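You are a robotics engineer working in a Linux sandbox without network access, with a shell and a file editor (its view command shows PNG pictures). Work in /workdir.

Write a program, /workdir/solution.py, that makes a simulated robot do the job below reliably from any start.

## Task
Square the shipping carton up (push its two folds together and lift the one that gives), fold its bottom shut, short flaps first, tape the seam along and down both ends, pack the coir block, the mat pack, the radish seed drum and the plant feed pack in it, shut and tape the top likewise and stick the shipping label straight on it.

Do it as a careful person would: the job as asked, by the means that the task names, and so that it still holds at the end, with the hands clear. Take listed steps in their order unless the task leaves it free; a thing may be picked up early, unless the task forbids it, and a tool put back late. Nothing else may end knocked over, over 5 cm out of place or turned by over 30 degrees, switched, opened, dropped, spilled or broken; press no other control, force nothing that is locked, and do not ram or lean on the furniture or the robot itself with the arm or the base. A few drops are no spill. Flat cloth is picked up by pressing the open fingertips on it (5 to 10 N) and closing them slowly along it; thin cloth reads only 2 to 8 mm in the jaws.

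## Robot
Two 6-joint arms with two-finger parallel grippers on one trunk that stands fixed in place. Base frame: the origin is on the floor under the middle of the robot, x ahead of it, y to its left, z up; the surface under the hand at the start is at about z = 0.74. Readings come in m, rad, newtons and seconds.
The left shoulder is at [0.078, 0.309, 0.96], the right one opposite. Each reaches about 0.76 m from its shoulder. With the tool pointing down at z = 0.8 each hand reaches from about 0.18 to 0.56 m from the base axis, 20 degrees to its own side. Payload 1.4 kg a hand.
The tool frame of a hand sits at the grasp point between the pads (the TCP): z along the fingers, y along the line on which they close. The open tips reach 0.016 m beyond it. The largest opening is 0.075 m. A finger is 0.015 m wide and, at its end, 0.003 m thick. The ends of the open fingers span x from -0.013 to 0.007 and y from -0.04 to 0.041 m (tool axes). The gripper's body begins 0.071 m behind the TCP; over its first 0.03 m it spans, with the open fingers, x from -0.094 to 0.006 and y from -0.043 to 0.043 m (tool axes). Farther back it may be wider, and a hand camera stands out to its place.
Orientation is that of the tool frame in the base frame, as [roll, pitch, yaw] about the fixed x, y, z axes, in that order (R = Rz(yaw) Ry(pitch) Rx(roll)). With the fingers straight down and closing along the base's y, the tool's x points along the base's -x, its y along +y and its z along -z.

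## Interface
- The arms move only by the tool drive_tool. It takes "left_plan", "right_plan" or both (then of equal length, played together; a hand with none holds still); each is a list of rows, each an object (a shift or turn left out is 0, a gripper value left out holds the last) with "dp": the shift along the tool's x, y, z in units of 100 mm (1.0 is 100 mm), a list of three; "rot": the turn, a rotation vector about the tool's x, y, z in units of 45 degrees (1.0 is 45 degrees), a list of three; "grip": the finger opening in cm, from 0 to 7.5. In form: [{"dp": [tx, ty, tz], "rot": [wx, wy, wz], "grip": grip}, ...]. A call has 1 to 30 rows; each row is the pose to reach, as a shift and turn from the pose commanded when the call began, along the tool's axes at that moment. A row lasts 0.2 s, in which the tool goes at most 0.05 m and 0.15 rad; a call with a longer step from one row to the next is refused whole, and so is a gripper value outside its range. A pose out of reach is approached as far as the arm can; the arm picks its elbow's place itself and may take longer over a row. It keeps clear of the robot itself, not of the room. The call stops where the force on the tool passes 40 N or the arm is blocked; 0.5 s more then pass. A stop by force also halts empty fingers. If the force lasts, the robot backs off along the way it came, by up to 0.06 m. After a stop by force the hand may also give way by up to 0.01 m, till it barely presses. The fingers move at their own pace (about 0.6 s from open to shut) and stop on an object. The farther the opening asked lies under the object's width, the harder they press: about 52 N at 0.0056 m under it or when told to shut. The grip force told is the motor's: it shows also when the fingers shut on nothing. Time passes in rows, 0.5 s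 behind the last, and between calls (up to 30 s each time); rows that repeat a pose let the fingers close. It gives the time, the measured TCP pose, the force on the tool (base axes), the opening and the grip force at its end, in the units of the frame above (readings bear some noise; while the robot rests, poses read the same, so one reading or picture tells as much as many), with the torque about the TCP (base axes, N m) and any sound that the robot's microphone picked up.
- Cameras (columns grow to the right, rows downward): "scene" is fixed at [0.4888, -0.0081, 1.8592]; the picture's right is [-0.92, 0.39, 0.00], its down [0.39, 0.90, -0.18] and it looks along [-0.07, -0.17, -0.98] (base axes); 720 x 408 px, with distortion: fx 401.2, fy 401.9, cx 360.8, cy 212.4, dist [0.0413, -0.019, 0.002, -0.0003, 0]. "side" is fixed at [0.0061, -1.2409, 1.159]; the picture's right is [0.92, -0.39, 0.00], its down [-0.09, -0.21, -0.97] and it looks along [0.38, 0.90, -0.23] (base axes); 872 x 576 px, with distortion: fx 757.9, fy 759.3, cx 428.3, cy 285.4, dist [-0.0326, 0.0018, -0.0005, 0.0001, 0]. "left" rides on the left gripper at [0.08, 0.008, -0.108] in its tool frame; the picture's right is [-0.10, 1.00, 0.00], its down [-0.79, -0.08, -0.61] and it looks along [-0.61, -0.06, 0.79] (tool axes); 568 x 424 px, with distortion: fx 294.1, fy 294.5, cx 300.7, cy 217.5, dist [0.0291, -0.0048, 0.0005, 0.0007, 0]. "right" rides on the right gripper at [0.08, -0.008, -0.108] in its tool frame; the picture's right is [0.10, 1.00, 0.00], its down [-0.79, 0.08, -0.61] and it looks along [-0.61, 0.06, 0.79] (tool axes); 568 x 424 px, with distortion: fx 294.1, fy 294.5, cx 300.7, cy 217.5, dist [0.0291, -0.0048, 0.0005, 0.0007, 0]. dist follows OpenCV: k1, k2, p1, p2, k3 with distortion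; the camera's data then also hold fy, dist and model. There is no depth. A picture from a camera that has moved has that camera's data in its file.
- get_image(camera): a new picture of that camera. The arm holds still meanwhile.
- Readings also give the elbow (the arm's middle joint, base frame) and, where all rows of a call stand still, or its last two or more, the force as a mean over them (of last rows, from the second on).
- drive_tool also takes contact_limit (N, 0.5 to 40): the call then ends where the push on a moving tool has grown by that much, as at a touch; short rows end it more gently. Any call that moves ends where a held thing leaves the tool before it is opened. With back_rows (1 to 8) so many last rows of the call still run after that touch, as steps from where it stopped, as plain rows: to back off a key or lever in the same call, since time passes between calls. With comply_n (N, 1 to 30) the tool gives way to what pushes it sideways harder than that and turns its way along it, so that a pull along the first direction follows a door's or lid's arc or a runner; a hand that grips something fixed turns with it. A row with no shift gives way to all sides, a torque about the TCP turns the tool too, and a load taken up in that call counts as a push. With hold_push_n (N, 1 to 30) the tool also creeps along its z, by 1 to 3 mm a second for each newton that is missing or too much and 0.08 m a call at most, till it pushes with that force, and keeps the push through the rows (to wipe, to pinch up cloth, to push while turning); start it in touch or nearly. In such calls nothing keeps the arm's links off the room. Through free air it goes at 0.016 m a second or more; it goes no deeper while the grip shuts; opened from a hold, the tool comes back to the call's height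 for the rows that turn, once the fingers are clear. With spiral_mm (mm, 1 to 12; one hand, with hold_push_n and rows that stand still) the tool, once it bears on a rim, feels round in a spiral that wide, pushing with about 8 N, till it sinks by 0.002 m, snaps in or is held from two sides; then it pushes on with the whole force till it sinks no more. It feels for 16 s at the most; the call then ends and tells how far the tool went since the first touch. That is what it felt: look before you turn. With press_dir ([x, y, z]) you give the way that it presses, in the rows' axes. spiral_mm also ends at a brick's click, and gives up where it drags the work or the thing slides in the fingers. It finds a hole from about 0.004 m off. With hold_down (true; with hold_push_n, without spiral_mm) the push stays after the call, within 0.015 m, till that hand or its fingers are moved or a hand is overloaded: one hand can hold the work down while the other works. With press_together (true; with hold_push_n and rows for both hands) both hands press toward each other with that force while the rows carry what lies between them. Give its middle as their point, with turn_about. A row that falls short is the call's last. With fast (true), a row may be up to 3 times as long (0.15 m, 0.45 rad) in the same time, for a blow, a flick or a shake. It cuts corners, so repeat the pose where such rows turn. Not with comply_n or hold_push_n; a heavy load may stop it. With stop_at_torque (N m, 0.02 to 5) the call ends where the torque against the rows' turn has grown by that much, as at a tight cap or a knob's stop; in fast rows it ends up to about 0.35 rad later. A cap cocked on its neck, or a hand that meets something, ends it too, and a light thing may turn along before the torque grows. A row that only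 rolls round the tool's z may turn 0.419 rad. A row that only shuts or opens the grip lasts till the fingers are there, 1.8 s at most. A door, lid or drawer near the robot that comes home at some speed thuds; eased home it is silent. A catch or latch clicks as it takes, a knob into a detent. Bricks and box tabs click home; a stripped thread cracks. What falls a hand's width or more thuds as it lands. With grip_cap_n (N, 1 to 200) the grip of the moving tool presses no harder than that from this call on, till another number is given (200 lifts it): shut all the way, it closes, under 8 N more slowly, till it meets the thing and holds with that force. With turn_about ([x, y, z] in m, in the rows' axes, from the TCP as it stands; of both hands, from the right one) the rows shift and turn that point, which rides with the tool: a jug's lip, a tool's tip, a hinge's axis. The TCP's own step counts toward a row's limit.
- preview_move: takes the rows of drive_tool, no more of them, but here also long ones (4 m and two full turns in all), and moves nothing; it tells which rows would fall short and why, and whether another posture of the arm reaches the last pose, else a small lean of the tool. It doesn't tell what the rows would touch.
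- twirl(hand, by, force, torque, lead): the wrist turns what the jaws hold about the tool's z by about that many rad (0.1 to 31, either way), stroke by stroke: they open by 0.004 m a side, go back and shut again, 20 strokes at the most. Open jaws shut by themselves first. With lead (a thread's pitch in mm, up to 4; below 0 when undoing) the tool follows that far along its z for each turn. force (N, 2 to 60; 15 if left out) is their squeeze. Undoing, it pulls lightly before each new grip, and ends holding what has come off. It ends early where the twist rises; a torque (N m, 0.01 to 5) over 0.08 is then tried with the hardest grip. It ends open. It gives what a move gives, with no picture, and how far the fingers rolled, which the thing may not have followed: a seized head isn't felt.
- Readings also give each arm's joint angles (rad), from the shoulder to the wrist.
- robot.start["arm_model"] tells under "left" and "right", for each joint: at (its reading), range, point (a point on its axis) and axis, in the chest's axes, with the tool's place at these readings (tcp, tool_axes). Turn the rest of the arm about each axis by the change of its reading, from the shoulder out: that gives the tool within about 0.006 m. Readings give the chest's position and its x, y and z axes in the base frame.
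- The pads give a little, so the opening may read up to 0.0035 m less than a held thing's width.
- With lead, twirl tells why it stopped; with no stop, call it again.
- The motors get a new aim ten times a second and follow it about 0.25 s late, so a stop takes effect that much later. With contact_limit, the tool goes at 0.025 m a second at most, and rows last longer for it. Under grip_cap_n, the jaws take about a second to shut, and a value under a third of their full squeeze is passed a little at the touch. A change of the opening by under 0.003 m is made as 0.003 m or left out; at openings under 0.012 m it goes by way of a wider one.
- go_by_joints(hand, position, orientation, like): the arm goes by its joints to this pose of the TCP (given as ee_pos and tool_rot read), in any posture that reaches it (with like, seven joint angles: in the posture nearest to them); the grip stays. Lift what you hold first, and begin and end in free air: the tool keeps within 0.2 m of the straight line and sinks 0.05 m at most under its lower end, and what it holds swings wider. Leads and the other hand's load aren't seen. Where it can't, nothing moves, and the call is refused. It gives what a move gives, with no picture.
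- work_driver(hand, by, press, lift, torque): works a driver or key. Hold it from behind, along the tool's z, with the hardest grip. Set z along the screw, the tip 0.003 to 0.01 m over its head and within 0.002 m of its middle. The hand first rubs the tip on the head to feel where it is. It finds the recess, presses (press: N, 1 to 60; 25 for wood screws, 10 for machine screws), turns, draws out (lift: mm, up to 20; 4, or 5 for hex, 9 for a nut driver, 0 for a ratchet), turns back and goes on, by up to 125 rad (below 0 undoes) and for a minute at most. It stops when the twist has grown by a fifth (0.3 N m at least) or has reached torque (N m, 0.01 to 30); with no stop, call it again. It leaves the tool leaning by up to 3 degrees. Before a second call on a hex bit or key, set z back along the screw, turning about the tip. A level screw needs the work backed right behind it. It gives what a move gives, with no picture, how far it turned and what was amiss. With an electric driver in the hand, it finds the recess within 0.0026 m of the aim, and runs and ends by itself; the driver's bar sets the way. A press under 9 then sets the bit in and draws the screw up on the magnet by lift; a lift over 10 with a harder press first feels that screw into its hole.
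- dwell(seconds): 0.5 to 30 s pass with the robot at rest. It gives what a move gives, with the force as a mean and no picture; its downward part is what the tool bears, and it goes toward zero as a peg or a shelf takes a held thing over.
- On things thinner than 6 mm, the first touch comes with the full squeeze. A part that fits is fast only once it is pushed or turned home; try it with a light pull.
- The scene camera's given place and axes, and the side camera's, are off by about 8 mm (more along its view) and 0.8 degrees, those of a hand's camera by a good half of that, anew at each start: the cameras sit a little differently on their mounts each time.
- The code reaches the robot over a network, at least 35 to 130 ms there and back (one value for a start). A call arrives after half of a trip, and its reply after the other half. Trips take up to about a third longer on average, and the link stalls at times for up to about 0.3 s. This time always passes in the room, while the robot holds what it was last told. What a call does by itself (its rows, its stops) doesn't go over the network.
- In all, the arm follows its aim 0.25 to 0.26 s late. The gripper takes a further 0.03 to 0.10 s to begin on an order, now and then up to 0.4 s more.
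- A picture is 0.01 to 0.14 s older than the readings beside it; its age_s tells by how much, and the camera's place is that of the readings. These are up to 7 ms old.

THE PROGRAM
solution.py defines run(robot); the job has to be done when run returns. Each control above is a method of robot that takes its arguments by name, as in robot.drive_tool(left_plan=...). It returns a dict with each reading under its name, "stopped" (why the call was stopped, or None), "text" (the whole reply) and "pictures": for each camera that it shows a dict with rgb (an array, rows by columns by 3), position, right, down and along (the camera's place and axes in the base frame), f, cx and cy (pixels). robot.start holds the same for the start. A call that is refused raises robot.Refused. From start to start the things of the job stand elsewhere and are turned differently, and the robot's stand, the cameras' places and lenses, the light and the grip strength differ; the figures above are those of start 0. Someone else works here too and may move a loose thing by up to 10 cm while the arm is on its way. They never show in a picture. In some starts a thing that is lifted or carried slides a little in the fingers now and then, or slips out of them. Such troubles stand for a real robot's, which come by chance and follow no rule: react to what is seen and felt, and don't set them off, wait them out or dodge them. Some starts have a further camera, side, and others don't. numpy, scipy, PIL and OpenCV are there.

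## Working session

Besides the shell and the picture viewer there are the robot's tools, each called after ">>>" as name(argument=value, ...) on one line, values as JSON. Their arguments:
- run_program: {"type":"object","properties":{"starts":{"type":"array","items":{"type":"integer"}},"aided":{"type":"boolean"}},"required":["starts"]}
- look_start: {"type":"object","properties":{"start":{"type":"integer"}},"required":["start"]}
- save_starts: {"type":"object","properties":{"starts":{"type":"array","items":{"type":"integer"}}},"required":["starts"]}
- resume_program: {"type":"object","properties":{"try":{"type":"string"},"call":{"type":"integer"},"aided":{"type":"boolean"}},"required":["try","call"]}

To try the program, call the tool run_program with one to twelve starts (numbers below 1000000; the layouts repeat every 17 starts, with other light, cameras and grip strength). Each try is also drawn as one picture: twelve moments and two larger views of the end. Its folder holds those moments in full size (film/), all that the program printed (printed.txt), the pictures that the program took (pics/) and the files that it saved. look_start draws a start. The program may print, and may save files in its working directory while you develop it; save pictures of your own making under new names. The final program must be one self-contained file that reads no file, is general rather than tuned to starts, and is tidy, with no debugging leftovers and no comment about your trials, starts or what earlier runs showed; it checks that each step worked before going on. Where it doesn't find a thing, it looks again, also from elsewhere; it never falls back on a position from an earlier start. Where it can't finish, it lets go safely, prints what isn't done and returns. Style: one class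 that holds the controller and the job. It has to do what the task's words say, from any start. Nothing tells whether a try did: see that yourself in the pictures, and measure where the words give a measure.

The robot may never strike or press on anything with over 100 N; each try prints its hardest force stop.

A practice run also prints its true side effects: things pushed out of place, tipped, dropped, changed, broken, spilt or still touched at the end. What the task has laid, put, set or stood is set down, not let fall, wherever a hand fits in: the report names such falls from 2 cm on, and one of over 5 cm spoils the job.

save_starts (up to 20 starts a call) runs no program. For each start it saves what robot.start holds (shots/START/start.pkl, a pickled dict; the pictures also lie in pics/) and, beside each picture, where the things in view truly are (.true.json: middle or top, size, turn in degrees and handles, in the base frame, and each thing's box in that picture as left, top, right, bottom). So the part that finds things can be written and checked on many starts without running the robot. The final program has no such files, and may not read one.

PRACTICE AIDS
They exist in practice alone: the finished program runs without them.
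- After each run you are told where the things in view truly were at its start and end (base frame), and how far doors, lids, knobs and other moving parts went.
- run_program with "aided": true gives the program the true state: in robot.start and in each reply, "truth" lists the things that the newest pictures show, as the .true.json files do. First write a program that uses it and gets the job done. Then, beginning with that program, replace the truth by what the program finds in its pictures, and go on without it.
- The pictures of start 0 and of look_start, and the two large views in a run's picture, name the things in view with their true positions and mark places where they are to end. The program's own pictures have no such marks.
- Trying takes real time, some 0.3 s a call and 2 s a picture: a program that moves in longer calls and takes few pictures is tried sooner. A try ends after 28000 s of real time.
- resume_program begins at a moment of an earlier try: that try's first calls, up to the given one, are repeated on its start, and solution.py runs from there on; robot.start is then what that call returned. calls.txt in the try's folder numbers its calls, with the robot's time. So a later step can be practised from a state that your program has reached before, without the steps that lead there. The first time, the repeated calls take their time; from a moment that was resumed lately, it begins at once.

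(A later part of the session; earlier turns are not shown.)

>>> run_program(starts=[89,98,99,104,105,106,107,109,110,111,112,113], aided=true)

```text
start 89: the program ran to its end; ended at 1525 s after 842 calls; force stops 0; side effects: none; picture: runs/108_start89/film.png
truly, at the start (base frame, m): shipping carton middle [0.447, -0.131, 0.734], turned -108.0 degrees; coir block middle [0.65, 0.048, 0.748], turned 142.0 degrees; shipping carton inside top [0.404, -0.117, 0.811], turned -108.0 degrees; mat pack middle [0.449, 0.062, 0.746], turned 83.0 degrees; radish seed drum middle [0.666, -0.221, 0.754], turned -145.0 degrees; plant feed pack middle [0.347, -0.413, 0.753], turned 28.0 degrees; shipping label middle [0.567, 0.214, 0.807], turned -85.0 degrees; shipping carton back bottom flap middle [0.317, -0.247, 0.743], turned to 0.0 degrees (shut 90.0, open 0.0); shipping carton front bottom flap middle [0.362, -0.104, 0.734], turned to 0.0 degrees (shut 90.0, open 0.0); shipping carton left bottom flap middle [0.375, -0.076, 0.741], turned to 0.0 degrees (shut 90.0, open 0.0); shipping carton right bottom flap middle [0.312, -0.277, 0.737], turned to -0.0 degrees (shut 90.0, open 0.0); shipping carton back wall middle [0.402, -0.274, 0.743], turned to 178.0 degrees (shut 90.0, open 0.0); shipping carton left wall middle [0.456, -0.102, 0.741], turned to 2.0 degrees (shut 90.0, open 0.0); shipping carton right wall middle [0.392, -0.302, 0.737], turned to 2.0 degrees (shut 90.0, open 0.0); shipping carton back top flap middle [0.486, -0.3, 0.743], turned to 0.0 degrees (shut 90.0, open 0.0); shipping carton front top flap middle [0.531, -0.157, 0.734], turned to 0.0 degrees (shut 90.0, open 0.0)
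truly, at the end (base frame, m): shipping carton middle [0.391, -0.103, 0.785], turned 156.0 degrees; shipping label middle [0.431, -0.012, 0.837], turned -113.0 degrees; green tape gun middle [0.437, -0.619, 0.761], turned 6.0 degrees
truly, parts that move: shipping carton back bottom flap turns from 90 (shut) to 0 (open) degrees: 0 at the start, -8.7 to 90.7 on the way, 90 at the end; shipping carton front bottom flap turns from 90 (shut) to 0 (open) degrees: 0 at the start, -2.5 to 90.7 on the way, 90 at the end; shipping carton left bottom flap turns from 90 (shut) to 0 (open) degrees: 0 at the start, 0 to 152.6 on the way, 89.9 at the end; shipping carton right bottom flap turns from 90 (shut) to 0 (open) degrees: -0 at the start, -0 to 152.6 on the way, 89.9 at the end; shipping carton back wall turns from 90 (shut) to 0 (open) degrees: 178 at the start, 45 to 178 on the way, 90.3 at the end; shipping carton left wall turns from 90 (shut) to 0 (open) degrees: 2 at the start, 2 to 135 on the way, 89.7 at the end; shipping carton right wall turns from 90 (shut) to 0 (open) degrees: 2 at the start, 2 to 135 on the way, 89.7 at the end; shipping carton back top flap turns from 90 (shut) to 0 (open) degrees: 0 at the start, -0.7 to 90.5 on the way, 90.4 at the end
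While taping the bottom: a move was cut short: stopped in row 6 (right hand): the held thing left the tool; the commanded pose is now the measured one.
The carton is packed, taped and labelled.

start 98: the program ran to its end; ended at 1430 s after 773 calls; force stops 0; side effects: none; picture: runs/108_start98/film.png
truly, at the start (base frame, m): shipping carton middle [0.357, 0.069, 0.733], turned -65.0 degrees; coir block middle [0.573, 0.121, 0.747], turned 124.0 degrees; shipping carton inside top [0.317, 0.05, 0.809], turned -65.0 degrees; mat pack middle [0.624, 0.254, 0.745], turned -16.0 degrees; radish seed drum middle [0.411, -0.24, 0.753], turned 164.0 degrees; plant feed pack middle [0.562, -0.191, 0.752], turned -114.0 degrees; shipping label middle [0.405, 0.307, 0.806], turned -102.0 degrees; shipping carton back bottom flap middle [0.341, -0.104, 0.742], turned to 0.0 degrees (shut 90.0, open 0.0); label feeder middle [0.431, 0.301, 0.768], turned -102.0 degrees; shipping carton right bottom flap middle [0.358, -0.13, 0.735], turned to -0.0 degrees (shut 90.0, open 0.0); shipping carton back wall middle [0.421, -0.066, 0.742], turned to 178.0 degrees (shut 90.0, open 0.0); shipping carton right wall middle [0.434, -0.094, 0.735], turned to 2.0 degrees (shut 90.0, open 0.0); shipping carton front bottom flap middle [0.277, 0.031, 0.733], turned to 0.0 degrees (shut 90.0, open 0.0); shipping carton left wall middle [0.344, 0.096, 0.739], turned to 2.0 degrees (shut 90.0, open 0.0); shipping carton left top flap middle [0.421, 0.133, 0.739], turned to 0.0 degrees (shut 90.0, open 0.0); shipping carton left bottom flap middle [0.268, 0.06, 0.739], turned to 0.0 degrees (shut 90.0, open 0.0)
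truly, at the end (base frame, m): shipping carton middle [0.382, -0.102, 0.783], turned 157.0 degrees; shipping label middle [0.427, -0.016, 0.836], turned -113.0 degrees; green tape gun middle [0.372, -0.391, 0.76], turned -9.0 degrees
truly, parts that move: shipping carton back bottom flap turns from 90 (shut) to 0 (open) degrees: 0 at the start, -11.2 to 90.4 on the way, 90.1 at the end; shipping carton right bottom flap turns from 90 (shut) to 0 (open) degrees: -0 at the start, -0 to 152.2 on the way, 89.9 at the end; shipping carton back wall turns from 90 (shut) to 0 (open) degrees: 178 at the start, 45 to 178 on the way, 88.9 at the end; shipping carton right wall turns from 90 (shut) to 0 (open) degrees: 2 at the start, 2 to 135 on the way, 91.1 at the end; shipping carton front bottom flap turns from 90 (shut) to 0 (open) degrees: 0 at the start, -2.5 to 90.5 on the way, 90 at the end; shipping carton left wall turns from 90 (shut) to 0 (open) degrees: 2 at the start, 2 to 135 on the way, 91.1 at the end; shipping carton left top flap turns from 90 (shut) to 0 (open) degrees: 0 at the start, -0.2 to 140.8 on the way, 90 at the end; shipping carton left bottom flap turns from 90 (shut) to 0 (open) degrees: 0 at the start, 0 to 151.5 on the way, 89.8 at the end
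The carton is packed, taped and labelled.

start 99: the program ran to its end; ended at 1456 s after 801 calls; force stops 0; side effects: none; picture: runs/108_start99/film.png
truly, at the start (base frame, m): shipping carton middle [0.437, -0.041, 0.739], turned -87.0 degrees; coir block middle [0.507, 0.211, 0.754], turned -125.0 degrees; shipping carton inside top [0.392, -0.043, 0.816], turned -87.0 degrees; mat pack middle [0.327, 0.182, 0.752], turned 13.0 degrees; radish seed drum middle [0.554, -0.322, 0.76], turned -87.0 degrees; plant feed pack middle [0.271, -0.253, 0.759], turned -43.0 degrees; shipping label middle [0.404, 0.372, 0.813], turned -101.0 degrees; shipping carton back bottom flap middle [0.355, -0.195, 0.748], turned to 0.0 degrees (shut 90.0, open 0.0); shipping carton front bottom flap middle [0.348, -0.045, 0.739], turned to 0.0 degrees (shut 90.0, open 0.0); shipping carton left bottom flap middle [0.35, -0.015, 0.746], turned to 0.0 degrees (shut 90.0, open 0.0); shipping carton right bottom flap middle [0.36, -0.224, 0.742], turned to -0.0 degrees (shut 90.0, open 0.0); shipping carton back wall middle [0.443, -0.191, 0.748], turned to 178.0 degrees (shut 90.0, open 0.0); shipping carton left wall middle [0.435, -0.011, 0.746], turned to 2.0 degrees (shut 90.0, open 0.0); shipping carton right wall middle [0.445, -0.221, 0.742], turned to 2.0 degrees (shut 90.0, open 0.0); shipping carton back top flap middle [0.532, -0.187, 0.748], turned to 0.0 degrees (shut 90.0, open 0.0); label feeder middle [0.43, 0.367, 0.775], turned -101.0 degrees
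truly, at the end (base frame, m): shipping carton middle [0.385, -0.106, 0.79], turned 158.0 degrees; shipping label middle [0.424, -0.012, 0.842], turned -112.0 degrees; green tape gun middle [0.365, -0.476, 0.767], turned 12.0 degrees; label feeder middle [0.43, 0.367, 0.775], turned -101.0 degrees
truly, parts that move: shipping carton back bottom flap turns from 90 (shut) to 0 (open) degrees: 0 at the start, -9.5 to 90.7 on the way, 90.2 at the end; shipping carton front bottom flap turns from 90 (shut) to 0 (open) degrees: 0 at the start, -2.1 to 90.9 on the way, 90 at the end; shipping carton left bottom flap turns from 90 (shut) to 0 (open) degrees: 0 at the start, 0 to 153.9 on the way, 89.9 at the end; shipping carton right bottom flap turns from 90 (shut) to 0 (open) degrees: -0 at the start, -0 to 149.4 on the way, 89.9 at the end; shipping carton back wall turns from 90 (shut) to 0 (open) degrees: 178 at the start, 45 to 178 on the way, 90.9 at the end; shipping carton left wall turns from 90 (shut) to 0 (open) degrees: 2 at the start, 2 to 135 on the way, 89.1 at the end; shipping carton right wall turns from 90 (shut) to 0 (open) degrees: 2 at the start, 2 to 135 on the way, 89.1 at the end; shipping carton back top flap turns from 90 (shut) to 0 (open) degrees: 0 at the start, -1.4 to 90.4 on the way, 90.3 at the end
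While moving the coir block aside: the coir block is not where it was.
While moving the plant feed pack aside: a move was cut short: stopped in row 6 (right hand): the held thing left the tool; the commanded pose is now the measured one.
While putting the tape gun back: a move was cut short: stopped in row 5 (right hand): the held thing left the tool; the commanded pose is now the measured one.
The carton is packed, taped and labelled.

start 104: the program ran to its end; ended at 1776 s after 901 calls; force stops 0; side effects: none; picture: runs/108_start104/film.png
truly, at the start (base frame, m): shipping carton middle [0.337, -0.026, 0.738], turned -2.0 degrees; coir block middle [0.609, 0.208, 0.752], turned 57.0 degrees; shipping carton inside top [0.336, -0.07, 0.815], turned -2.0 degrees; mat pack middle [0.283, 0.182, 0.75], turned -163.0 degrees; radish seed drum middle [0.487, -0.256, 0.758], turned 141.0 degrees; plant feed pack middle [0.28, -0.238, 0.757], turned -122.0 degrees; shipping label middle [0.407, 0.359, 0.811], turned -80.0 degrees; shipping carton left bottom flap middle [0.304, -0.109, 0.745], turned to 0.0 degrees (shut 90.0, open 0.0); shipping carton front bottom flap middle [0.334, -0.114, 0.738], turned to 0.0 degrees (shut 90.0, open 0.0); shipping carton left top flap middle [0.31, 0.06, 0.745], turned to 0.0 degrees (shut 90.0, open 0.0); shipping carton back bottom flap middle [0.484, -0.12, 0.747], turned to 0.0 degrees (shut 90.0, open 0.0); shipping carton front top flap middle [0.34, 0.063, 0.738], turned to 0.0 degrees (shut 90.0, open 0.0); shipping carton left wall middle [0.307, -0.025, 0.745], turned to 2.0 degrees (shut 90.0, open 0.0); shipping carton back wall middle [0.487, -0.031, 0.747], turned to 178.0 degrees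 (shut 90.0, open 0.0); shipping carton back top flap middle [0.49, 0.058, 0.747], turned to 0.0 degrees (shut 90.0, open 0.0); shipping carton right top flap middle [0.52, 0.053, 0.741], turned to -0.0 degrees (shut 90.0, open 0.0)
truly, at the end (base frame, m): shipping carton middle [0.385, -0.102, 0.789], turned 157.0 degrees; shipping label middle [0.429, -0.012, 0.841], turned -112.0 degrees; green tape gun middle [0.437, -0.471, 0.765], turned -5.0 degrees; label feeder middle [0.432, 0.364, 0.774], turned -80.0 degrees
truly, parts that move: shipping carton left bottom flap turns from 90 (shut) to 0 (open) degrees: 0 at the start, 0 to 149.9 on the way, 89.8 at the end; shipping carton front bottom flap turns from 90 (shut) to 0 (open) degrees: 0 at the start, -2 to 90.5 on the way, 90 at the end; shipping carton left top flap turns from 90 (shut) to 0 (open) degrees: 0 at the start, -2.9 to 140.8 on the way, 90 at the end; shipping carton back bottom flap turns from 90 (shut) to 0 (open) degrees: 0 at the start, -8.7 to 90.5 on the way, 90 at the end; shipping carton front top flap turns from 90 (shut) to 0 (open) degrees: 0 at the start, -5.2 to 90.4 on the way, 90.3 at the end; shipping carton left wall turns from 90 (shut) to 0 (open) degrees: 2 at the start, 2 to 135 on the way, 90.9 at the end; shipping carton back wall turns from 90 (shut) to 0 (open) degrees: 178 at the start, 45 to 178 on the way, 89.1 at the end; shipping carton back top flap turns from 90 (shut) to 0 (open) degrees: 0 at the start, -1.4 to 90.4 on the way, 90.3 at the end
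While packing the coir block: the coir block is not where it was.
While packing the radish seed drum: a move was cut short: stopped in row 6 (right hand): the held thing left the tool; the commanded pose is now the measured one.
While packing the radish seed drum: a move was cut short: stopped in row 6 (right hand): the held thing left the tool; the commanded pose is now the measured one.
The carton is packed, taped and labelled.

start 105: the program ran to its end; ended at 1640 s after 853 calls; force stops 0; side effects: none; picture: runs/108_start105/film.png
truly, at the start (base frame, m): coir block middle [0.51, 0.085, 0.747], turned -102.0 degrees; shipping carton inside top [0.292, -0.103, 0.81], turned -90.0 degrees; mat pack middle [0.366, 0.161, 0.745], turned -179.0 degrees; radish seed drum middle [0.584, -0.252, 0.753], turned -169.0 degrees; plant feed pack middle [0.593, -0.146, 0.752], turned 173.0 degrees; shipping label middle [0.383, 0.327, 0.806], turned -101.0 degrees; shipping carton back wall middle [0.338, -0.253, 0.742], turned to 178.0 degrees (shut 90.0, open 0.0); shipping carton right wall middle [0.338, -0.283, 0.736], turned to 2.0 degrees (shut 90.0, open 0.0); shipping carton back bottom flap middle [0.249, -0.253, 0.742], turned to 0.0 degrees (shut 90.0, open 0.0); shipping carton back top flap middle [0.427, -0.252, 0.742], turned to 0.0 degrees (shut 90.0, open 0.0); shipping carton right bottom flap middle [0.253, -0.283, 0.736], turned to -0.0 degrees (shut 90.0, open 0.0); label feeder middle [0.409, 0.322, 0.769], turned -101.0 degrees; shipping carton right top flap middle [0.423, -0.282, 0.736], turned to -0.0 degrees (shut 90.0, open 0.0); shipping carton left wall middle [0.337, -0.073, 0.74], turned to 2.0 degrees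 (shut 90.0, open 0.0); shipping carton front bottom flap middle [0.248, -0.103, 0.733], turned to 0.0 degrees (shut 90.0, open 0.0); shipping carton front top flap middle [0.426, -0.102, 0.733], turned to 0.0 degrees (shut 90.0, open 0.0)
truly, at the end (base frame, m): shipping carton middle [0.387, -0.104, 0.784], turned 157.0 degrees; shipping label middle [0.425, -0.016, 0.836], turned -113.0 degrees
truly, parts that move: shipping carton back wall turns from 90 (shut) to 0 (open) degrees: 178 at the start, 45 to 178 on the way, 89.6 at the end; shipping carton right wall turns from 90 (shut) to 0 (open) degrees: 2 at the start, 2 to 135 on the way, 90.4 at the end; shipping carton back bottom flap turns from 90 (shut) to 0 (open) degrees: 0 at the start, -9.8 to 90.7 on the way, 90.2 at the end; shipping carton back top flap turns from 90 (shut) to 0 (open) degrees: 0 at the start, -0.6 to 90.4 on the way, 90.3 at the end; shipping carton right bottom flap turns from 90 (shut) to 0 (open) degrees: -0 at the start, -0 to 153.8 on the way, 90 at the end; shipping carton right top flap turns from 90 (shut) to 0 (open) degrees: -0 at the start, -1.7 to 144.5 on the way, 90.3 at the end; shipping carton left wall turns from 90 (shut) to 0 (open) degrees: 2 at the start, 2 to 135 on the way, 90.4 at the end; shipping carton front bottom flap turns from 90 (shut) to 0 (open) degrees: 0 at the start, -2.1 to 90.9 on the way, 90 at the end
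While moving the coir block aside: a move was cut short: stopped in row 7 (left hand): the held thing left the tool; the commanded pose is now the measured one.
While moving the plant feed pack aside: the plant feed pack has moved.
While moving the coir block aside: the coir block has moved.
While moving the coir block aside: the coir block has moved.
The carton is packed, taped and labelled.

start 106: the program ran to its end; ended at 1749 s after 972 calls; force stops 0; side effects: none; picture: runs/108_start106/film.png
truly, at the start (base frame, m): shipping carton middle [0.447, -0.131, 0.744], turned -108.0 degrees; coir block middle [0.65, 0.048, 0.758], turned 142.0 degrees; shipping carton inside top [0.404, -0.117, 0.821], turned -108.0 degrees; mat pack middle [0.449, 0.062, 0.756], turned 83.0 degrees; radish seed drum middle [0.666, -0.221, 0.764], turned -145.0 degrees; plant feed pack middle [0.347, -0.413, 0.763], turned 28.0 degrees; shipping label middle [0.567, 0.214, 0.817], turned -85.0 degrees; shipping carton back wall middle [0.402, -0.274, 0.753], turned to 178.0 degrees (shut 90.0, open 0.0); shipping carton back bottom flap middle [0.317, -0.247, 0.753], turned to 0.0 degrees (shut 90.0, open 0.0); shipping carton right bottom flap middle [0.312, -0.277, 0.746], turned to -0.0 degrees (shut 90.0, open 0.0); shipping carton right wall middle [0.392, -0.302, 0.746], turned to 2.0 degrees (shut 90.0, open 0.0); shipping carton front bottom flap middle [0.362, -0.104, 0.744], turned to 0.0 degrees (shut 90.0, open 0.0); shipping carton back top flap middle [0.486, -0.3, 0.753], turned to 0.0 degrees (shut 90.0, open 0.0); shipping carton left bottom flap middle [0.375, -0.076, 0.75], turned to 0.0 degrees (shut 90.0, open 0.0); shipping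 carton left wall middle [0.456, -0.102, 0.75], turned to 2.0 degrees (shut 90.0, open 0.0); shipping carton right top flap middle [0.473, -0.328, 0.746], turned to -0.0 degrees (shut 90.0, open 0.0)
truly, at the end (base frame, m): shipping carton middle [0.406, -0.112, 0.794], turned 159.0 degrees; shipping label middle [0.446, -0.019, 0.847], turned -112.0 degrees; green tape gun middle [0.438, -0.621, 0.771], turned 6.0 degrees
truly, parts that move: shipping carton back wall turns from 90 (shut) to 0 (open) degrees: 178 at the start, 45 to 178 on the way, 91.2 at the end; shipping carton back bottom flap turns from 90 (shut) to 0 (open) degrees: 0 at the start, -8.5 to 90.5 on the way, 90 at the end; shipping carton right bottom flap turns from 90 (shut) to 0 (open) degrees: -0 at the start, -0 to 152.9 on the way, 89.9 at the end; shipping carton right wall turns from 90 (shut) to 0 (open) degrees: 2 at the start, 2 to 135 on the way, 88.8 at the end; shipping carton front bottom flap turns from 90 (shut) to 0 (open) degrees: 0 at the start, -2.1 to 90.6 on the way, 90 at the end; shipping carton back top flap turns from 90 (shut) to 0 (open) degrees: 0 at the start, -1.4 to 90.3 on the way, 90.3 at the end; shipping carton left bottom flap turns from 90 (shut) to 0 (open) degrees: 0 at the start, 0 to 152.8 on the way, 89.9 at the end; shipping carton left wall turns from 90 (shut) to 0 (open) degrees: 2 at the start, 2 to 135 on the way, 88.8 at the end
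While moving the coir block aside: a move was cut short: stopped in row 6 (left hand): the held thing left the tool; the commanded pose is now the measured one.
While laying the tape gun ready: a move was cut short: stopped in row 5 (right hand): the held thing left the tool; the commanded pose is now the measured one.
While taping the bottom: the roller has left its track.
While packing the mat pack: the mat pack has moved.
The carton is packed, taped and labelled.

start 107: the program ran to its end; ended at 1344 s after 756 calls; force stops 0; side effects: none; picture: runs/108_start107/film.png
truly, at the start (base frame, m): shipping carton middle [0.406, 0.003, 0.738], turned -92.0 degrees; coir block middle [0.597, 0.152, 0.753], turned 82.0 degrees; shipping carton inside top [0.361, 0.005, 0.815], turned -92.0 degrees; mat pack middle [0.628, 0.032, 0.751], turned -19.0 degrees; radish seed drum middle [0.606, -0.323, 0.759], turned 131.0 degrees; plant feed pack middle [0.614, -0.239, 0.758], turned -28.0 degrees; shipping label middle [0.417, 0.313, 0.812], turned -92.0 degrees; green tape gun middle [0.447, -0.461, 0.766], turned 2.0 degrees; shipping carton left bottom flap middle [0.322, 0.037, 0.745], turned to 0.0 degrees (shut 90.0, open 0.0); shipping carton front bottom flap middle [0.317, 0.007, 0.738], turned to 0.0 degrees (shut 90.0, open 0.0); shipping carton left wall middle [0.407, 0.033, 0.745], turned to 2.0 degrees (shut 90.0, open 0.0); label feeder middle [0.443, 0.312, 0.774], turned -92.0 degrees; shipping carton left top flap middle [0.492, 0.03, 0.745], turned to 0.0 degrees (shut 90.0, open 0.0); shipping carton back bottom flap middle [0.311, -0.143, 0.748], turned to 0.0 degrees (shut 90.0, open 0.0); shipping carton front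 top flap middle [0.494, 0.0, 0.738], turned to 0.0 degrees (shut 90.0, open 0.0); shipping carton back wall middle [0.4, -0.146, 0.748], turned to 178.0 degrees (shut 90.0, open 0.0)
truly, at the end (base frame, m): shipping carton middle [0.393, -0.107, 0.789], turned 156.0 degrees; shipping label middle [0.432, -0.017, 0.842], turned -115.0 degrees; label feeder middle [0.443, 0.312, 0.774], turned -92.0 degrees
truly, parts that move: shipping carton left bottom flap turns from 90 (shut) to 0 (open) degrees: 0 at the start, 0 to 150.8 on the way, 89.7 at the end; shipping carton front bottom flap turns from 90 (shut) to 0 (open) degrees: 0 at the start, -4.4 to 91 on the way, 90 at the end; shipping carton left wall turns from 90 (shut) to 0 (open) degrees: 2 at the start, 2 to 135 on the way, 89.3 at the end; shipping carton left top flap turns from 90 (shut) to 0 (open) degrees: 0 at the start, -1 to 140.7 on the way, 90.4 at the end; shipping carton back bottom flap turns from 90 (shut) to 0 (open) degrees: 0 at the start, -9.6 to 90.5 on the way, 90 at the end; shipping carton front top flap turns from 90 (shut) to 0 (open) degrees: 0 at the start, -4.7 to 90.5 on the way, 90.3 at the end; shipping carton back wall turns from 90 (shut) to 0 (open) degrees: 178 at the start, 45 to 178 on the way, 90.7 at the end; shipping carton right bottom flap turns from 90 (shut) to 0 (open) degrees: -0 at the start, -0 to 155.8 on the way, 89.7 at the end
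While taping the top: the gun has moved.
The carton is packed, taped and labelled.

start 109: the program ran to its end; ended at 1333 s after 733 calls; force stops 0; side effects: none; picture: runs/108_start109/film.png
truly, at the start (base frame, m): shipping carton middle [0.336, 0.032, 0.739], turned -75.0 degrees; coir block middle [0.611, 0.341, 0.754], turned 72.0 degrees; shipping carton inside top [0.293, 0.021, 0.816], turned -75.0 degrees; mat pack middle [0.508, 0.211, 0.752], turned -90.0 degrees; radish seed drum middle [0.264, -0.3, 0.76], turned 65.0 degrees; plant feed pack middle [0.509, -0.249, 0.759], turned 119.0 degrees; shipping label middle [0.329, 0.335, 0.813], turned -88.0 degrees; label feeder middle [0.355, 0.336, 0.775], turned -88.0 degrees; shipping carton back bottom flap middle [0.289, -0.136, 0.749], turned to 0.0 degrees (shut 90.0, open 0.0); shipping carton right bottom flap middle [0.301, -0.164, 0.742], turned to -0.0 degrees (shut 90.0, open 0.0); shipping carton left top flap middle [0.411, 0.083, 0.746], turned to 0.0 degrees (shut 90.0, open 0.0); shipping carton back wall middle [0.375, -0.113, 0.749], turned to 178.0 degrees (shut 90.0, open 0.0); shipping carton front bottom flap middle [0.251, 0.009, 0.739], turned to 0.0 degrees (shut 90.0, open 0.0); shipping carton left bottom flap middle [0.246, 0.039, 0.746], turned to 0.0 degrees (shut 90.0, open 0.0); shipping carton right wall middle [0.383, -0.142, 0.742], turned to 2.0 degrees (shut 90.0, open 0.0); shipping carton left wall middle [0.328, 0.061, 0.746], turned to 2.0 degrees (shut 90.0, open 0.0)
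truly, at the end (base frame, m): shipping carton middle [0.393, -0.102, 0.79], turned 157.0 degrees; shipping label middle [0.432, -0.014, 0.843], turned -113.0 degrees; label feeder middle [0.355, 0.336, 0.775], turned -88.0 degrees
truly, parts that move: shipping carton back bottom flap turns from 90 (shut) to 0 (open) degrees: 0 at the start, -8.7 to 90.8 on the way, 90.1 at the end; shipping carton right bottom flap turns from 90 (shut) to 0 (open) degrees: -0 at the start, -0 to 153.3 on the way, 90 at the end; shipping carton left top flap turns from 90 (shut) to 0 (open) degrees: 0 at the start, -0.4 to 140.4 on the way, 90 at the end; shipping carton back wall turns from 90 (shut) to 0 (open) degrees: 178 at the start, 45 to 178 on the way, 90.4 at the end; shipping carton front bottom flap turns from 90 (shut) to 0 (open) degrees: 0 at the start, -2.1 to 90.9 on the way, 90 at the end; shipping carton left bottom flap turns from 90 (shut) to 0 (open) degrees: 0 at the start, 0 to 156.1 on the way, 90 at the end; shipping carton right wall turns from 90 (shut) to 0 (open) degrees: 2 at the start, 2 to 135 on the way, 89.6 at the end; shipping carton left wall turns from 90 (shut) to 0 (open) degrees: 2 at the start, 2 to 135 on the way, 89.6 at the end
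The carton is packed, taped and labelled.

start 110: the program ran to its end; ended at 1432 s after 770 calls; force stops 0; side effects: none; picture: runs/108_start110/film.png
truly, at the start (base frame, m): coir block middle [0.431, 0.532, 0.75], turned -144.0 degrees; shipping carton inside top [0.253, 0.173, 0.813], turned -21.0 degrees; mat pack middle [0.404, 0.379, 0.748], turned -22.0 degrees; radish seed drum middle [0.364, -0.094, 0.756], turned -155.0 degrees; plant feed pack middle [0.538, 0.053, 0.755], turned -157.0 degrees; shipping label middle [0.134, 0.546, 0.809], turned -23.0 degrees; shipping carton back bottom flap middle [0.377, 0.078, 0.745], turned to 0.0 degrees (shut 90.0, open 0.0); shipping carton front bottom flap middle [0.237, 0.131, 0.736], turned to 0.0 degrees (shut 90.0, open 0.0); shipping carton left bottom flap middle [0.21, 0.146, 0.742], turned to 0.0 degrees (shut 90.0, open 0.0); shipping carton right bottom flap middle [0.407, 0.071, 0.739], turned to -0.0 degrees (shut 90.0, open 0.0); shipping carton left top flap middle [0.271, 0.304, 0.742], turned to 0.0 degrees (shut 90.0, open 0.0); shipping carton front top flap middle [0.301, 0.297, 0.736], turned to 0.0 degrees (shut 90.0, open 0.0); shipping carton back wall middle [0.409, 0.161, 0.745], turned to 178.0 degrees (shut 90.0, open 0.0); shipping carton left wall middle [0.241, 0.225, 0.742], turned to 2.0 degrees (shut 90.0, open 0.0); shipping carton right wall middle [0.437, 0.15, 0.739], turned to 2.0 degrees (shut 90.0, open 0.0); shipping carton back top flap middle [0.441, 0.244, 0.745], turned to 0.0 degrees (shut 90.0, open 0.0)
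truly, at the end (base frame, m): shipping carton middle [0.454, 0.162, 0.787], turned -21.0 degrees; shipping label middle [0.443, 0.102, 0.839], turned -113.0 degrees; label feeder middle [0.145, 0.569, 0.772], turned -23.0 degrees
truly, parts that move: shipping carton back bottom flap turns from 90 (shut) to 0 (open) degrees: 0 at the start, -6.6 to 90.8 on the way, 90 at the end; shipping carton front bottom flap turns from 90 (shut) to 0 (open) degrees: 0 at the start, -6.5 to 90.7 on the way, 90.2 at the end; shipping carton left bottom flap turns from 90 (shut) to 0 (open) degrees: 0 at the start, 0 to 155.3 on the way, 89.9 at the end; shipping carton right bottom flap turns from 90 (shut) to 0 (open) degrees: -0 at the start, -0 to 156 on the way, 89.9 at the end; shipping carton left top flap turns from 90 (shut) to 0 (open) degrees: 0 at the start, -1.1 to 146 on the way, 91.6 at the end; shipping carton front top flap turns from 90 (shut) to 0 (open) degrees: 0 at the start, -2 to 90.5 on the way, 90.4 at the end; shipping carton back wall turns from 90 (shut) to 0 (open) degrees: 178 at the start, 45 to 178 on the way, 90.7 at the end; shipping carton left wall turns from 90 (shut) to 0 (open) degrees: 2 at the start, 2 to 135 on the way, 89.3 at the end
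The carton is packed, taped and labelled.

start 111: the program ran to its end; ended at 1544 s after 798 calls; force stops 0; side effects: none; picture: runs/108_start111/film.png
truly, at the start (base frame, m): shipping carton middle [0.466, 0.202, 0.74], turned 38.0 degrees; coir block middle [0.592, 0.512, 0.754], turned 117.0 degrees; shipping carton inside top [0.493, 0.167, 0.816], turned 38.0 degrees; mat pack middle [0.354, 0.364, 0.752], turned 120.0 degrees; radish seed drum middle [0.515, -0.126, 0.76], turned -91.0 degrees; plant feed pack middle [0.504, -0.009, 0.759], turned 162.0 degrees; shipping label middle [0.386, 0.53, 0.813], turned -81.0 degrees; label feeder middle [0.411, 0.534, 0.775], turned -81.0 degrees; shipping carton left top flap middle [0.39, 0.251, 0.746], turned to 0.0 degrees (shut 90.0, open 0.0); shipping carton front top flap middle [0.412, 0.272, 0.74], turned to 0.0 degrees (shut 90.0, open 0.0)
truly, at the end (base frame, m): shipping carton middle [0.46, 0.036, 0.79], turned -24.0 degrees; shipping label middle [0.444, -0.01, 0.843], turned -113.0 degrees; label feeder middle [0.411, 0.534, 0.775], turned -81.0 degrees
truly, parts that move: shipping carton left top flap turns from 90 (shut) to 0 (open) degrees: 0 at the start, -3 to 144.8 on the way, 90 at the end; shipping carton front top flap turns from 90 (shut) to 0 (open) degrees: 0 at the start, -1.4 to 90.3 on the way, 90.3 at the end; shipping carton left wall turns from 90 (shut) to 0 (open) degrees: 2 at the start, 2 to 135 on the way, 90.9 at the end; shipping carton left bottom flap turns from 90 (shut) to 0 (open) degrees: 0 at the start, 0 to 148.7 on the way, 89.9 at the end; shipping carton back top flap turns from 90 (shut) to 0 (open) degrees: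 0 at the start, -8.5 to 90.4 on the way, 90.3 at the end; shipping carton front bottom flap turns from 90 (shut) to 0 (open) degrees: 0 at the start, -3.7 to 90.4 on the way, 90.1 at the end; shipping carton right top flap turns from 90 (shut) to 0 (open) degrees: -0 at the start, -0.5 to 140.3 on the way, 90 at the end; shipping carton back wall turns from 90 (shut) to 0 (open) degrees: 178 at the start, 45 to 178 on the way, 89.1 at the end
The carton is packed, taped and labelled.

start 112: the program ran to its end; ended at 1436 s after 803 calls; force stops 0; side effects: none; picture: runs/108_start112/film.png
truly, at the start (base frame, m): shipping carton middle [0.454, 0.058, 0.747], turned -65.0 degrees; coir block middle [0.481, 0.422, 0.762], turned -159.0 degrees; shipping carton inside top [0.414, 0.039, 0.824], turned -65.0 degrees; mat pack middle [0.27, 0.23, 0.76], turned -87.0 degrees; radish seed drum middle [0.658, 0.109, 0.768], turned 174.0 degrees; plant feed pack middle [0.705, -0.201, 0.767], turned -135.0 degrees; shipping label middle [0.261, 0.397, 0.821], turned -84.0 degrees; label feeder middle [0.287, 0.399, 0.783], turned -84.0 degrees; shipping carton front bottom flap middle [0.373, 0.02, 0.747], turned to 0.0 degrees (shut 90.0, open 0.0); shipping carton left bottom flap middle [0.364, 0.049, 0.754], turned to 0.0 degrees (shut 90.0, open 0.0); shipping carton back bottom flap middle [0.437, -0.115, 0.756], turned to 0.0 degrees (shut 90.0, open 0.0); shipping carton right bottom flap middle [0.453, -0.141, 0.75], turned to -0.0 degrees (shut 90.0, open 0.0); shipping carton left wall middle [0.441, 0.085, 0.754], turned to 2.0 degrees (shut 90.0, open 0.0); shipping carton back wall middle [0.517, -0.078, 0.756], turned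 to 178.0 degrees (shut 90.0, open 0.0); shipping carton left top flap middle [0.518, 0.121, 0.754], turned to 0.0 degrees (shut 90.0, open 0.0); shipping carton right wall middle [0.53, -0.106, 0.75], turned to 2.0 degrees (shut 90.0, open 0.0)
truly, at the end (base frame, m): shipping carton middle [0.387, -0.103, 0.798], turned 156.0 degrees; shipping label middle [0.42, -0.014, 0.85], turned -114.0 degrees; label feeder middle [0.284, 0.434, 0.783], turned -86.0 degrees
truly, parts that move: shipping carton front bottom flap turns from 90 (shut) to 0 (open) degrees: 0 at the start, -2.1 to 90.7 on the way, 90 at the end; shipping carton left bottom flap turns from 90 (shut) to 0 (open) degrees: 0 at the start, 0 to 155.4 on the way, 89.9 at the end; shipping carton back bottom flap turns from 90 (shut) to 0 (open) degrees: 0 at the start, -9.6 to 90.6 on the way, 90.2 at the end; shipping carton right bottom flap turns from 90 (shut) to 0 (open) degrees: -0 at the start, -0 to 152.8 on the way, 89.9 at the end; shipping carton left wall turns from 90 (shut) to 0 (open) degrees: 2 at the start, 2 to 135 on the way, 90.6 at the end; shipping carton back wall turns from 90 (shut) to 0 (open) degrees: 178 at the start, 45 to 178 on the way, 89.4 at the end; shipping carton left top flap turns from 90 (shut) to 0 (open) degrees: 0 at the start, -0.1 to 140.7 on the way, 90.7 at the end; shipping carton right wall turns from 90 (shut) to 0 (open) degrees: 2 at the start, 2 to 135 on the way, 90.6 at the end
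The carton is packed, taped and labelled.

start 113: the program ran to its end; ended at 1377 s after 797 calls; force stops 0; side effects: none; picture: runs/108_start113/film.png
truly, at the start (base frame, m): shipping carton middle [0.524, -0.202, 0.744], turned -132.0 degrees; coir block middle [0.466, 0.05, 0.758], turned -96.0 degrees; shipping carton inside top [0.491, -0.172, 0.821], turned -132.0 degrees; mat pack middle [0.65, 0.02, 0.756], turned -40.0 degrees; radish seed drum middle [0.59, -0.411, 0.764], turned 154.0 degrees; plant feed pack middle [0.67, -0.48, 0.763], turned 170.0 degrees; shipping label middle [0.692, 0.147, 0.817], turned -76.0 degrees; shipping carton back bottom flap middle [0.357, -0.253, 0.753], turned to 0.0 degrees (shut 90.0, open 0.0); shipping carton right bottom flap middle [0.34, -0.278, 0.747], turned to -0.0 degrees (shut 90.0, open 0.0); shipping carton back wall middle [0.423, -0.313, 0.753], turned to 178.0 degrees (shut 90.0, open 0.0); shipping carton back top flap middle [0.489, -0.373, 0.753], turned to 0.0 degrees (shut 90.0, open 0.0); shipping carton front bottom flap middle [0.458, -0.142, 0.744], turned to 0.0 degrees (shut 90.0, open 0.0); shipping carton left bottom flap middle [0.481, -0.123, 0.751], turned to 0.0 degrees (shut 90.0, open 0.0); shipping carton left wall middle [0.544, -0.18, 0.751], turned to 2.0 degrees (shut 90.0, open 0.0); shipping carton front top flap middle [0.59, -0.262, 0.744], turned to 0.0 degrees (shut 90.0, open 0.0); shipping carton left top flap middle [0.607, -0.237, 0.751], turned to 0.0 degrees (shut 90.0, open 0.0)
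truly, at the end (base frame, m): shipping carton middle [0.402, -0.103, 0.795], turned 157.0 degrees; shipping label middle [0.445, -0.016, 0.847], turned -113.0 degrees; green tape gun middle [0.412, -0.637, 0.771], turned 17.0 degrees
truly, parts that move: shipping carton back bottom flap turns from 90 (shut) to 0 (open) degrees: 0 at the start, -6.5 to 90.7 on the way, 90 at the end; shipping carton right bottom flap turns from 90 (shut) to 0 (open) degrees: -0 at the start, -0 to 153.1 on the way, 89.9 at the end; shipping carton back wall turns from 90 (shut) to 0 (open) degrees: 178 at the start, 45 to 178 on the way, 90.2 at the end; shipping carton back top flap turns from 90 (shut) to 0 (open) degrees: 0 at the start, -1.7 to 90.6 on the way, 90.4 at the end; shipping carton front bottom flap turns from 90 (shut) to 0 (open) degrees: 0 at the start, -2.2 to 90.8 on the way, 90 at the end; shipping carton left bottom flap turns from 90 (shut) to 0 (open) degrees: 0 at the start, 0 to 154.1 on the way, 89.7 at the end; shipping carton left wall turns from 90 (shut) to 0 (open) degrees: 2 at the start, 2 to 135 on the way, 89.8 at the end; shipping carton front top flap turns from 90 (shut) to 0 (open) degrees: 0 at the start, -4.8 to 90.6 on the way, 90.3 at the end
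The carton is packed, taped and labelled.
```

```bash
cd /workdir && cp -r src old/src108; awk '/>> sticking/{c++} c==1' runs/107_start93/log.txt | grep -v "spot\|box" | cut -c1-120 | head -32; grep -n "left its track" -B14 runs/108_start106/log.txt | cut -c1-170
```

```text
>> sticking the label on
 781 1584s L 147,567,1015 e1,0,2 r1 F2,4,5 g0
 782 1588s R 129,-562,1026 e0,2,1 r0 F3,-5,5 g0
 784 1591s L 133,479,927 e0,-2,-2 r1 F-1,1,2 g0
 787 1594s L 169,568,954 e1,3,-4 r0 F-2,-7,-3 g0
 790 1599s L 233,538,842 e1,-2,-3 r1 F0,0,3 g74
 791 1602s L 215,549,769 e1,1,-1 r0 F6,4,-2 g74
 792 1604s L 216,560,766 e30,0,-5 r7 F12,0,-4 g74
 793 1605s L 216,561,765 e29,0,-5 r7 F11,-2,-3 g74
 794 1606s L 215,561,766 e29,1,-5 r7 F13,-1,-4 g74
 795 1607s L 215,561,765 e29,1,-5 r7 F14,-2,-3 g74
 796 1608s L 215,561,765 e28,1,-5 r7 F14,-3,-3 g74
 797 1609s L 214,561,765 e28,1,-5 r7 F16,-3,-3 g74
 798 1611s L 214,562,765 e28,2,-5 r7 F16,-1,-4 g74
 799 1612s L 210,564,766 e24,4,-4 r6 F15,-2,-3 g74
 800 1613s L 205,565,767 e18,5,-3 r5 F15,-2,-3 g74
 801 1614s L 203,564,767 e17,4,-3 r5 F15,-3,-2 g74
 802 1615s L 195,566,769 e8,6,-2 r3 F14,-3,-3 g74
 803 1616s L 186,565,771 e0,5,0 r2 F15,-2,-3 g74
 804 1618s L 186,565,771 e-1,5,0 r2 F16,-4,-2 g74
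 805 1619s L 175,567,773 e-12,7,3 r3 F15,-3,-3 g74
 806 1623s L 232,538,845 e0,-2,0 r0 F-1,2,-3 g74
 807 1626s L 362,173,938 e-3,-1,-3 r1 F-8,0,0 g0
 808 1630s R 358,-117,953 e-1,-1,-3 r0 F-9,-1,-3 g0
   carton 0.87/485 at 424,29,787 y-17 w90 90,90,90,90 90,90,90,90 err -1,2,0 max 3
 814 1637s L 146,567,1015 e1,0,2 r1 F2,4,4 g0
 815 1642s R 129,-562,1025 e0,2,1 r0 F2,-5,4 g0
 817 1644s L 143,509,944 e1,-2,-3 r1 F-4,-6,-4 g0
== 820 sticking the label on
585- 459 867s R 218,52,1039 e0,2,0 r0 F-9,1,2 g22 [-8,-2,5 t92 c85,13,-2] L 450,37,929 e-5,0,-8 r2 F0,0,20 g70
586-   roll 0.171 [-0.12, 0.002, -0.046] [0.0, 0.1, 0.5] -10,2,-8 
587- 460 868s R 217,49,1068 e0,-1,3 r1 F-7,4,-11 g22 [-8,-3,5 t93 c86,12,-3] L 449,37,929 e-5,0,-8 r2 F0,0,21 g70
588-      box b:95,93,90,90 t:0,0,1,0 w88 [0.408, -0.103, 0.869] y-16 t90
589-   roll 0.145 [-0.121, 0.001, -0.017] [0.0, 0.1, 0.3] -9,2,-8 
590- 461 870s R 218,52,1052 e0,2,0 r0 F-10,3,2 g22 [-9,-2,4 t93 c85,13,-3] L 448,37,928 e-6,0,-9 r3 F5,0,22 g70
591-   roll 0.159 [-0.121, 0.002, -0.033] [0.0, -0.1, 0.3] -10,2,-8 
592- 462 871s R 218,51,1038 e0,1,-1 r1 F-10,2,2 g22 [-9,-1,5 t92 c85,12,-2] L 448,37,929 e-6,0,-9 r3 F2,0,22 g70
593-   roll 0.171 [-0.121, 0.0, -0.046] [0.0, -0.1, 0.3] -10,1,-8 
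594- 463 873s R 218,48,1062 e-1,-1,-3 r0 F-9,5,-10 g22 [-9,-3,5 t92 c85,11,-3] L 448,37,929 e-6,0,-9 r3 F2,-1,21 g70
595-      box b:94,93,90,90 t:0,0,1,0 w88 [0.409, -0.104, 0.869] y-16 t90
596-   roll 0.145 [-0.12, -0.002, -0.023] [0.0, 0.0, 0.5] -11,1,-8 
597- 464 874s R 230,43,1048 e10,-6,-4 r4 F-7,1,0 g22 [-8,-1,5 t91 c86,13,-3] L 446,37,930 e-8,1,-8 r3 F1,0,22 g70
598-      box b:94,93,90,90 t:0,0,1,0 w88 [0.436, -0.116, 0.869] y-12 t90
599:TROUBLE the roller has left its track tape:2191 tape_seam:1794 roll_tape:1761 press:1752 roller_miss:1729
```

```bash
cd /workdir && export OMP_NUM_THREADS=1; sed -n '560,586p' runs/108_start106/log.txt | grep -v NEAR | cut -c1-130; cat > t5.py <<'E'
from off import *
ims=[]
for r,a,b in (('107_start89',963,969),('108_start106',465,490),('094_start42',0,0),('103_start68',0,0)):
    if not a:
        import re
        t=open(f'runs/{r}/log.txt').read(); t=t[t.find('check tape False'):]; b=int(re.search(r'\n== (\d+)',t)[1]); a=b-6
    for f in views(r):
        if a<=int(f.split('view')[1][:4])<=b and 'scene' not in f: ims.append(text(load(f)[1].rgb.copy(),r+f[-14:-3]))
mont(ims,4,400)
E
python3 t5.py; grep -h "   label " runs/10[3678]_start{61,78,95,112,93}/log.txt 2>/dev/null | cut -c1-100
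```

```text
   roll 0.008 [-0.009, -0.001, 0.014] [-0.1, 0.0, 0.0] -11,4,-8 rip
 448 848s R 380,-15,1129 e-2,-1,0 r0 F5,0,6 g22 [-7,0,5 t94 c87,17,-1] L 454,38,930 e0,1,-8 r2 F1,0,21 g70
   roll 0.032 [-0.032, -0.001, 0.014] [-0.1, 0.1, 0.0] -10,4,-8 rip
 449 850s R 329,6,1124 e-2,0,0 r0 F5,1,8 g22 [-7,1,5 t94 c87,17,-1] L 454,38,930 e0,1,-8 r1 F0,0,22 g70
   roll 0.056 [-0.057, -0.001, 0.014] [-0.0, 0.1, 0.0] -9,4,-8 rip
 450 852s R 293,19,1118 e-2,-1,0 r0 F4,2,7 g22 [-6,2,6 t94 c87,18,-1] L 454,37,929 e-1,1,-8 r2 F2,1,22 g70
   roll 0.074 [-0.075, -0.001, 0.014] [0.0, 0.2, 0.0] -9,3,-8 rip
 451 854s R 265,29,1111 e-2,-1,0 r0 F5,2,6 g22 [-7,2,5 t93 c87,19,-1] L 454,37,929 e-1,1,-8 r2 F3,-1,22 g70
   roll 0.088 [-0.088, -0.001, 0.014] [0.1, 0.2, 0.0] -8,3,-8 
 452 855s R 258,32,1110 e-2,-1,0 r0 F3,2,7 g22 [-6,2,5 t93 c87,19,-1] L 454,37,929 e-1,1,-8 r2 F2,0,21 g70
   roll 0.091 [-0.092, -0.001, 0.014] [0.1, 0.3, 0.0] -8,3,-8 rip
 453 859s R 201,58,1060 e1,1,-4 r1 F1,-2,0 g22 [-5,0,4 t91 c88,18,-2] L 453,37,929 e-1,1,-8 r2 F3,-1,21 g70
      box b:95,93,90,90 t:0,0,1,1 w88 [0.397, -0.09, 0.869] y-21 t90
   hover [0.01, 0.001, 0.003]
 454 860s R 209,55,1068 e-10,6,4 r3 F-4,8,-2 g22 [-7,-2,5 t93 c86,14,-2] L 453,37,929 e-1,0,-8 r2 F2,0,22 g70
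   landed [-0.127, 0.01, -0.015]
 455 861s R 214,49,1068 e4,-4,3 r1 F-4,-1,-6 g22 [-8,-2,5 t93 c86,14,-3] L 450,36,930 e-4,0,-8 r2 F-1,-1,20 g70
      box b:95,93,90,90 t:0,0,1,0 w88 [0.408, -0.102, 0.869] y-16 t90
   roll 0.145 [-0.119, -0.003, -0.017] [0.0, 0.2, -0.2] -7,4,-8 
 456 863s R 215,51,1044 e2,0,-7 r1 F-8,2,1 g22 [-8,-2,5 t91 c85,14,-2] L 450,36,930 e-4,0,-7 r2 F0,0,20 g70
   roll 0.159 [-0.121, -0.005, -0.04] [0.0, 0.5, 0.2] -9,2,-8 
 457 864s R 217,48,1062 e0,-2,-3 r0 F-8,4,-12 g22 [-8,-2,5 t92 c86,12,-3] L 449,36,929 e-5,0,-8 r2 F1,-1,21 g70
   roll 0.145 [-0.121, -0.003, -0.023] [0.0, 0.2, 0.2] -10,1,-8 rip
 458 865s R 217,52,1046 e0,1,-5 r1 F-9,1,2 g22 [-8,-2,5 t92 c86,13,-2] L 450,37,929 e-5,0,-8 r2 F0,-1,21 g70
   roll 0.159 [-0.121, -0.001, -0.038] [0.0, 0.3, 0.5] -10,1,-8 
 459 867s R 218,52,1039 e0,2,0 r0 F-9,1,2 g22 [-8,-2,5 t92 c85,13,-2] L 450,37,929 e-5,0,-8 r2 F0,0,20 g70
   roll 0.171 [-0.12, 0.002, -0.046] [0.0, 0.1, 0.5] -10,2,-8 
   label left 5.241 8.213 0.124 0.003 0.028 0.042 {'r': 'l lay_label:2068', 'g': 'l lay_label:2066',
   label left 6.272 9.928 0.082 0.003 0.028 0.042 {'r': 'l lay_label:2084', 'g': 'l lay_label:2082',
   label left 6.512 9.883 0.093 0.003 0.028 0.042 {'r': 'l lay_label:2096', 'g': 'l lay_label:2094',
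   label left 8.835 12.839 0.237 0.002 0.028 0.04 {'r': 'l lay_label:2096', 'g': 'l lay_label:2094',
   label left 4.371 8.374 0.222 0.002 0.023 0.04 {'r': 'r lay_label:2111', 'g': 'l lay_label:2100', 
   label left 2.866 4.934 0.184 0.005 0.037 0.057 {'r': 'r lay_label:2110', 'g': 'l lay_label:2094',
```

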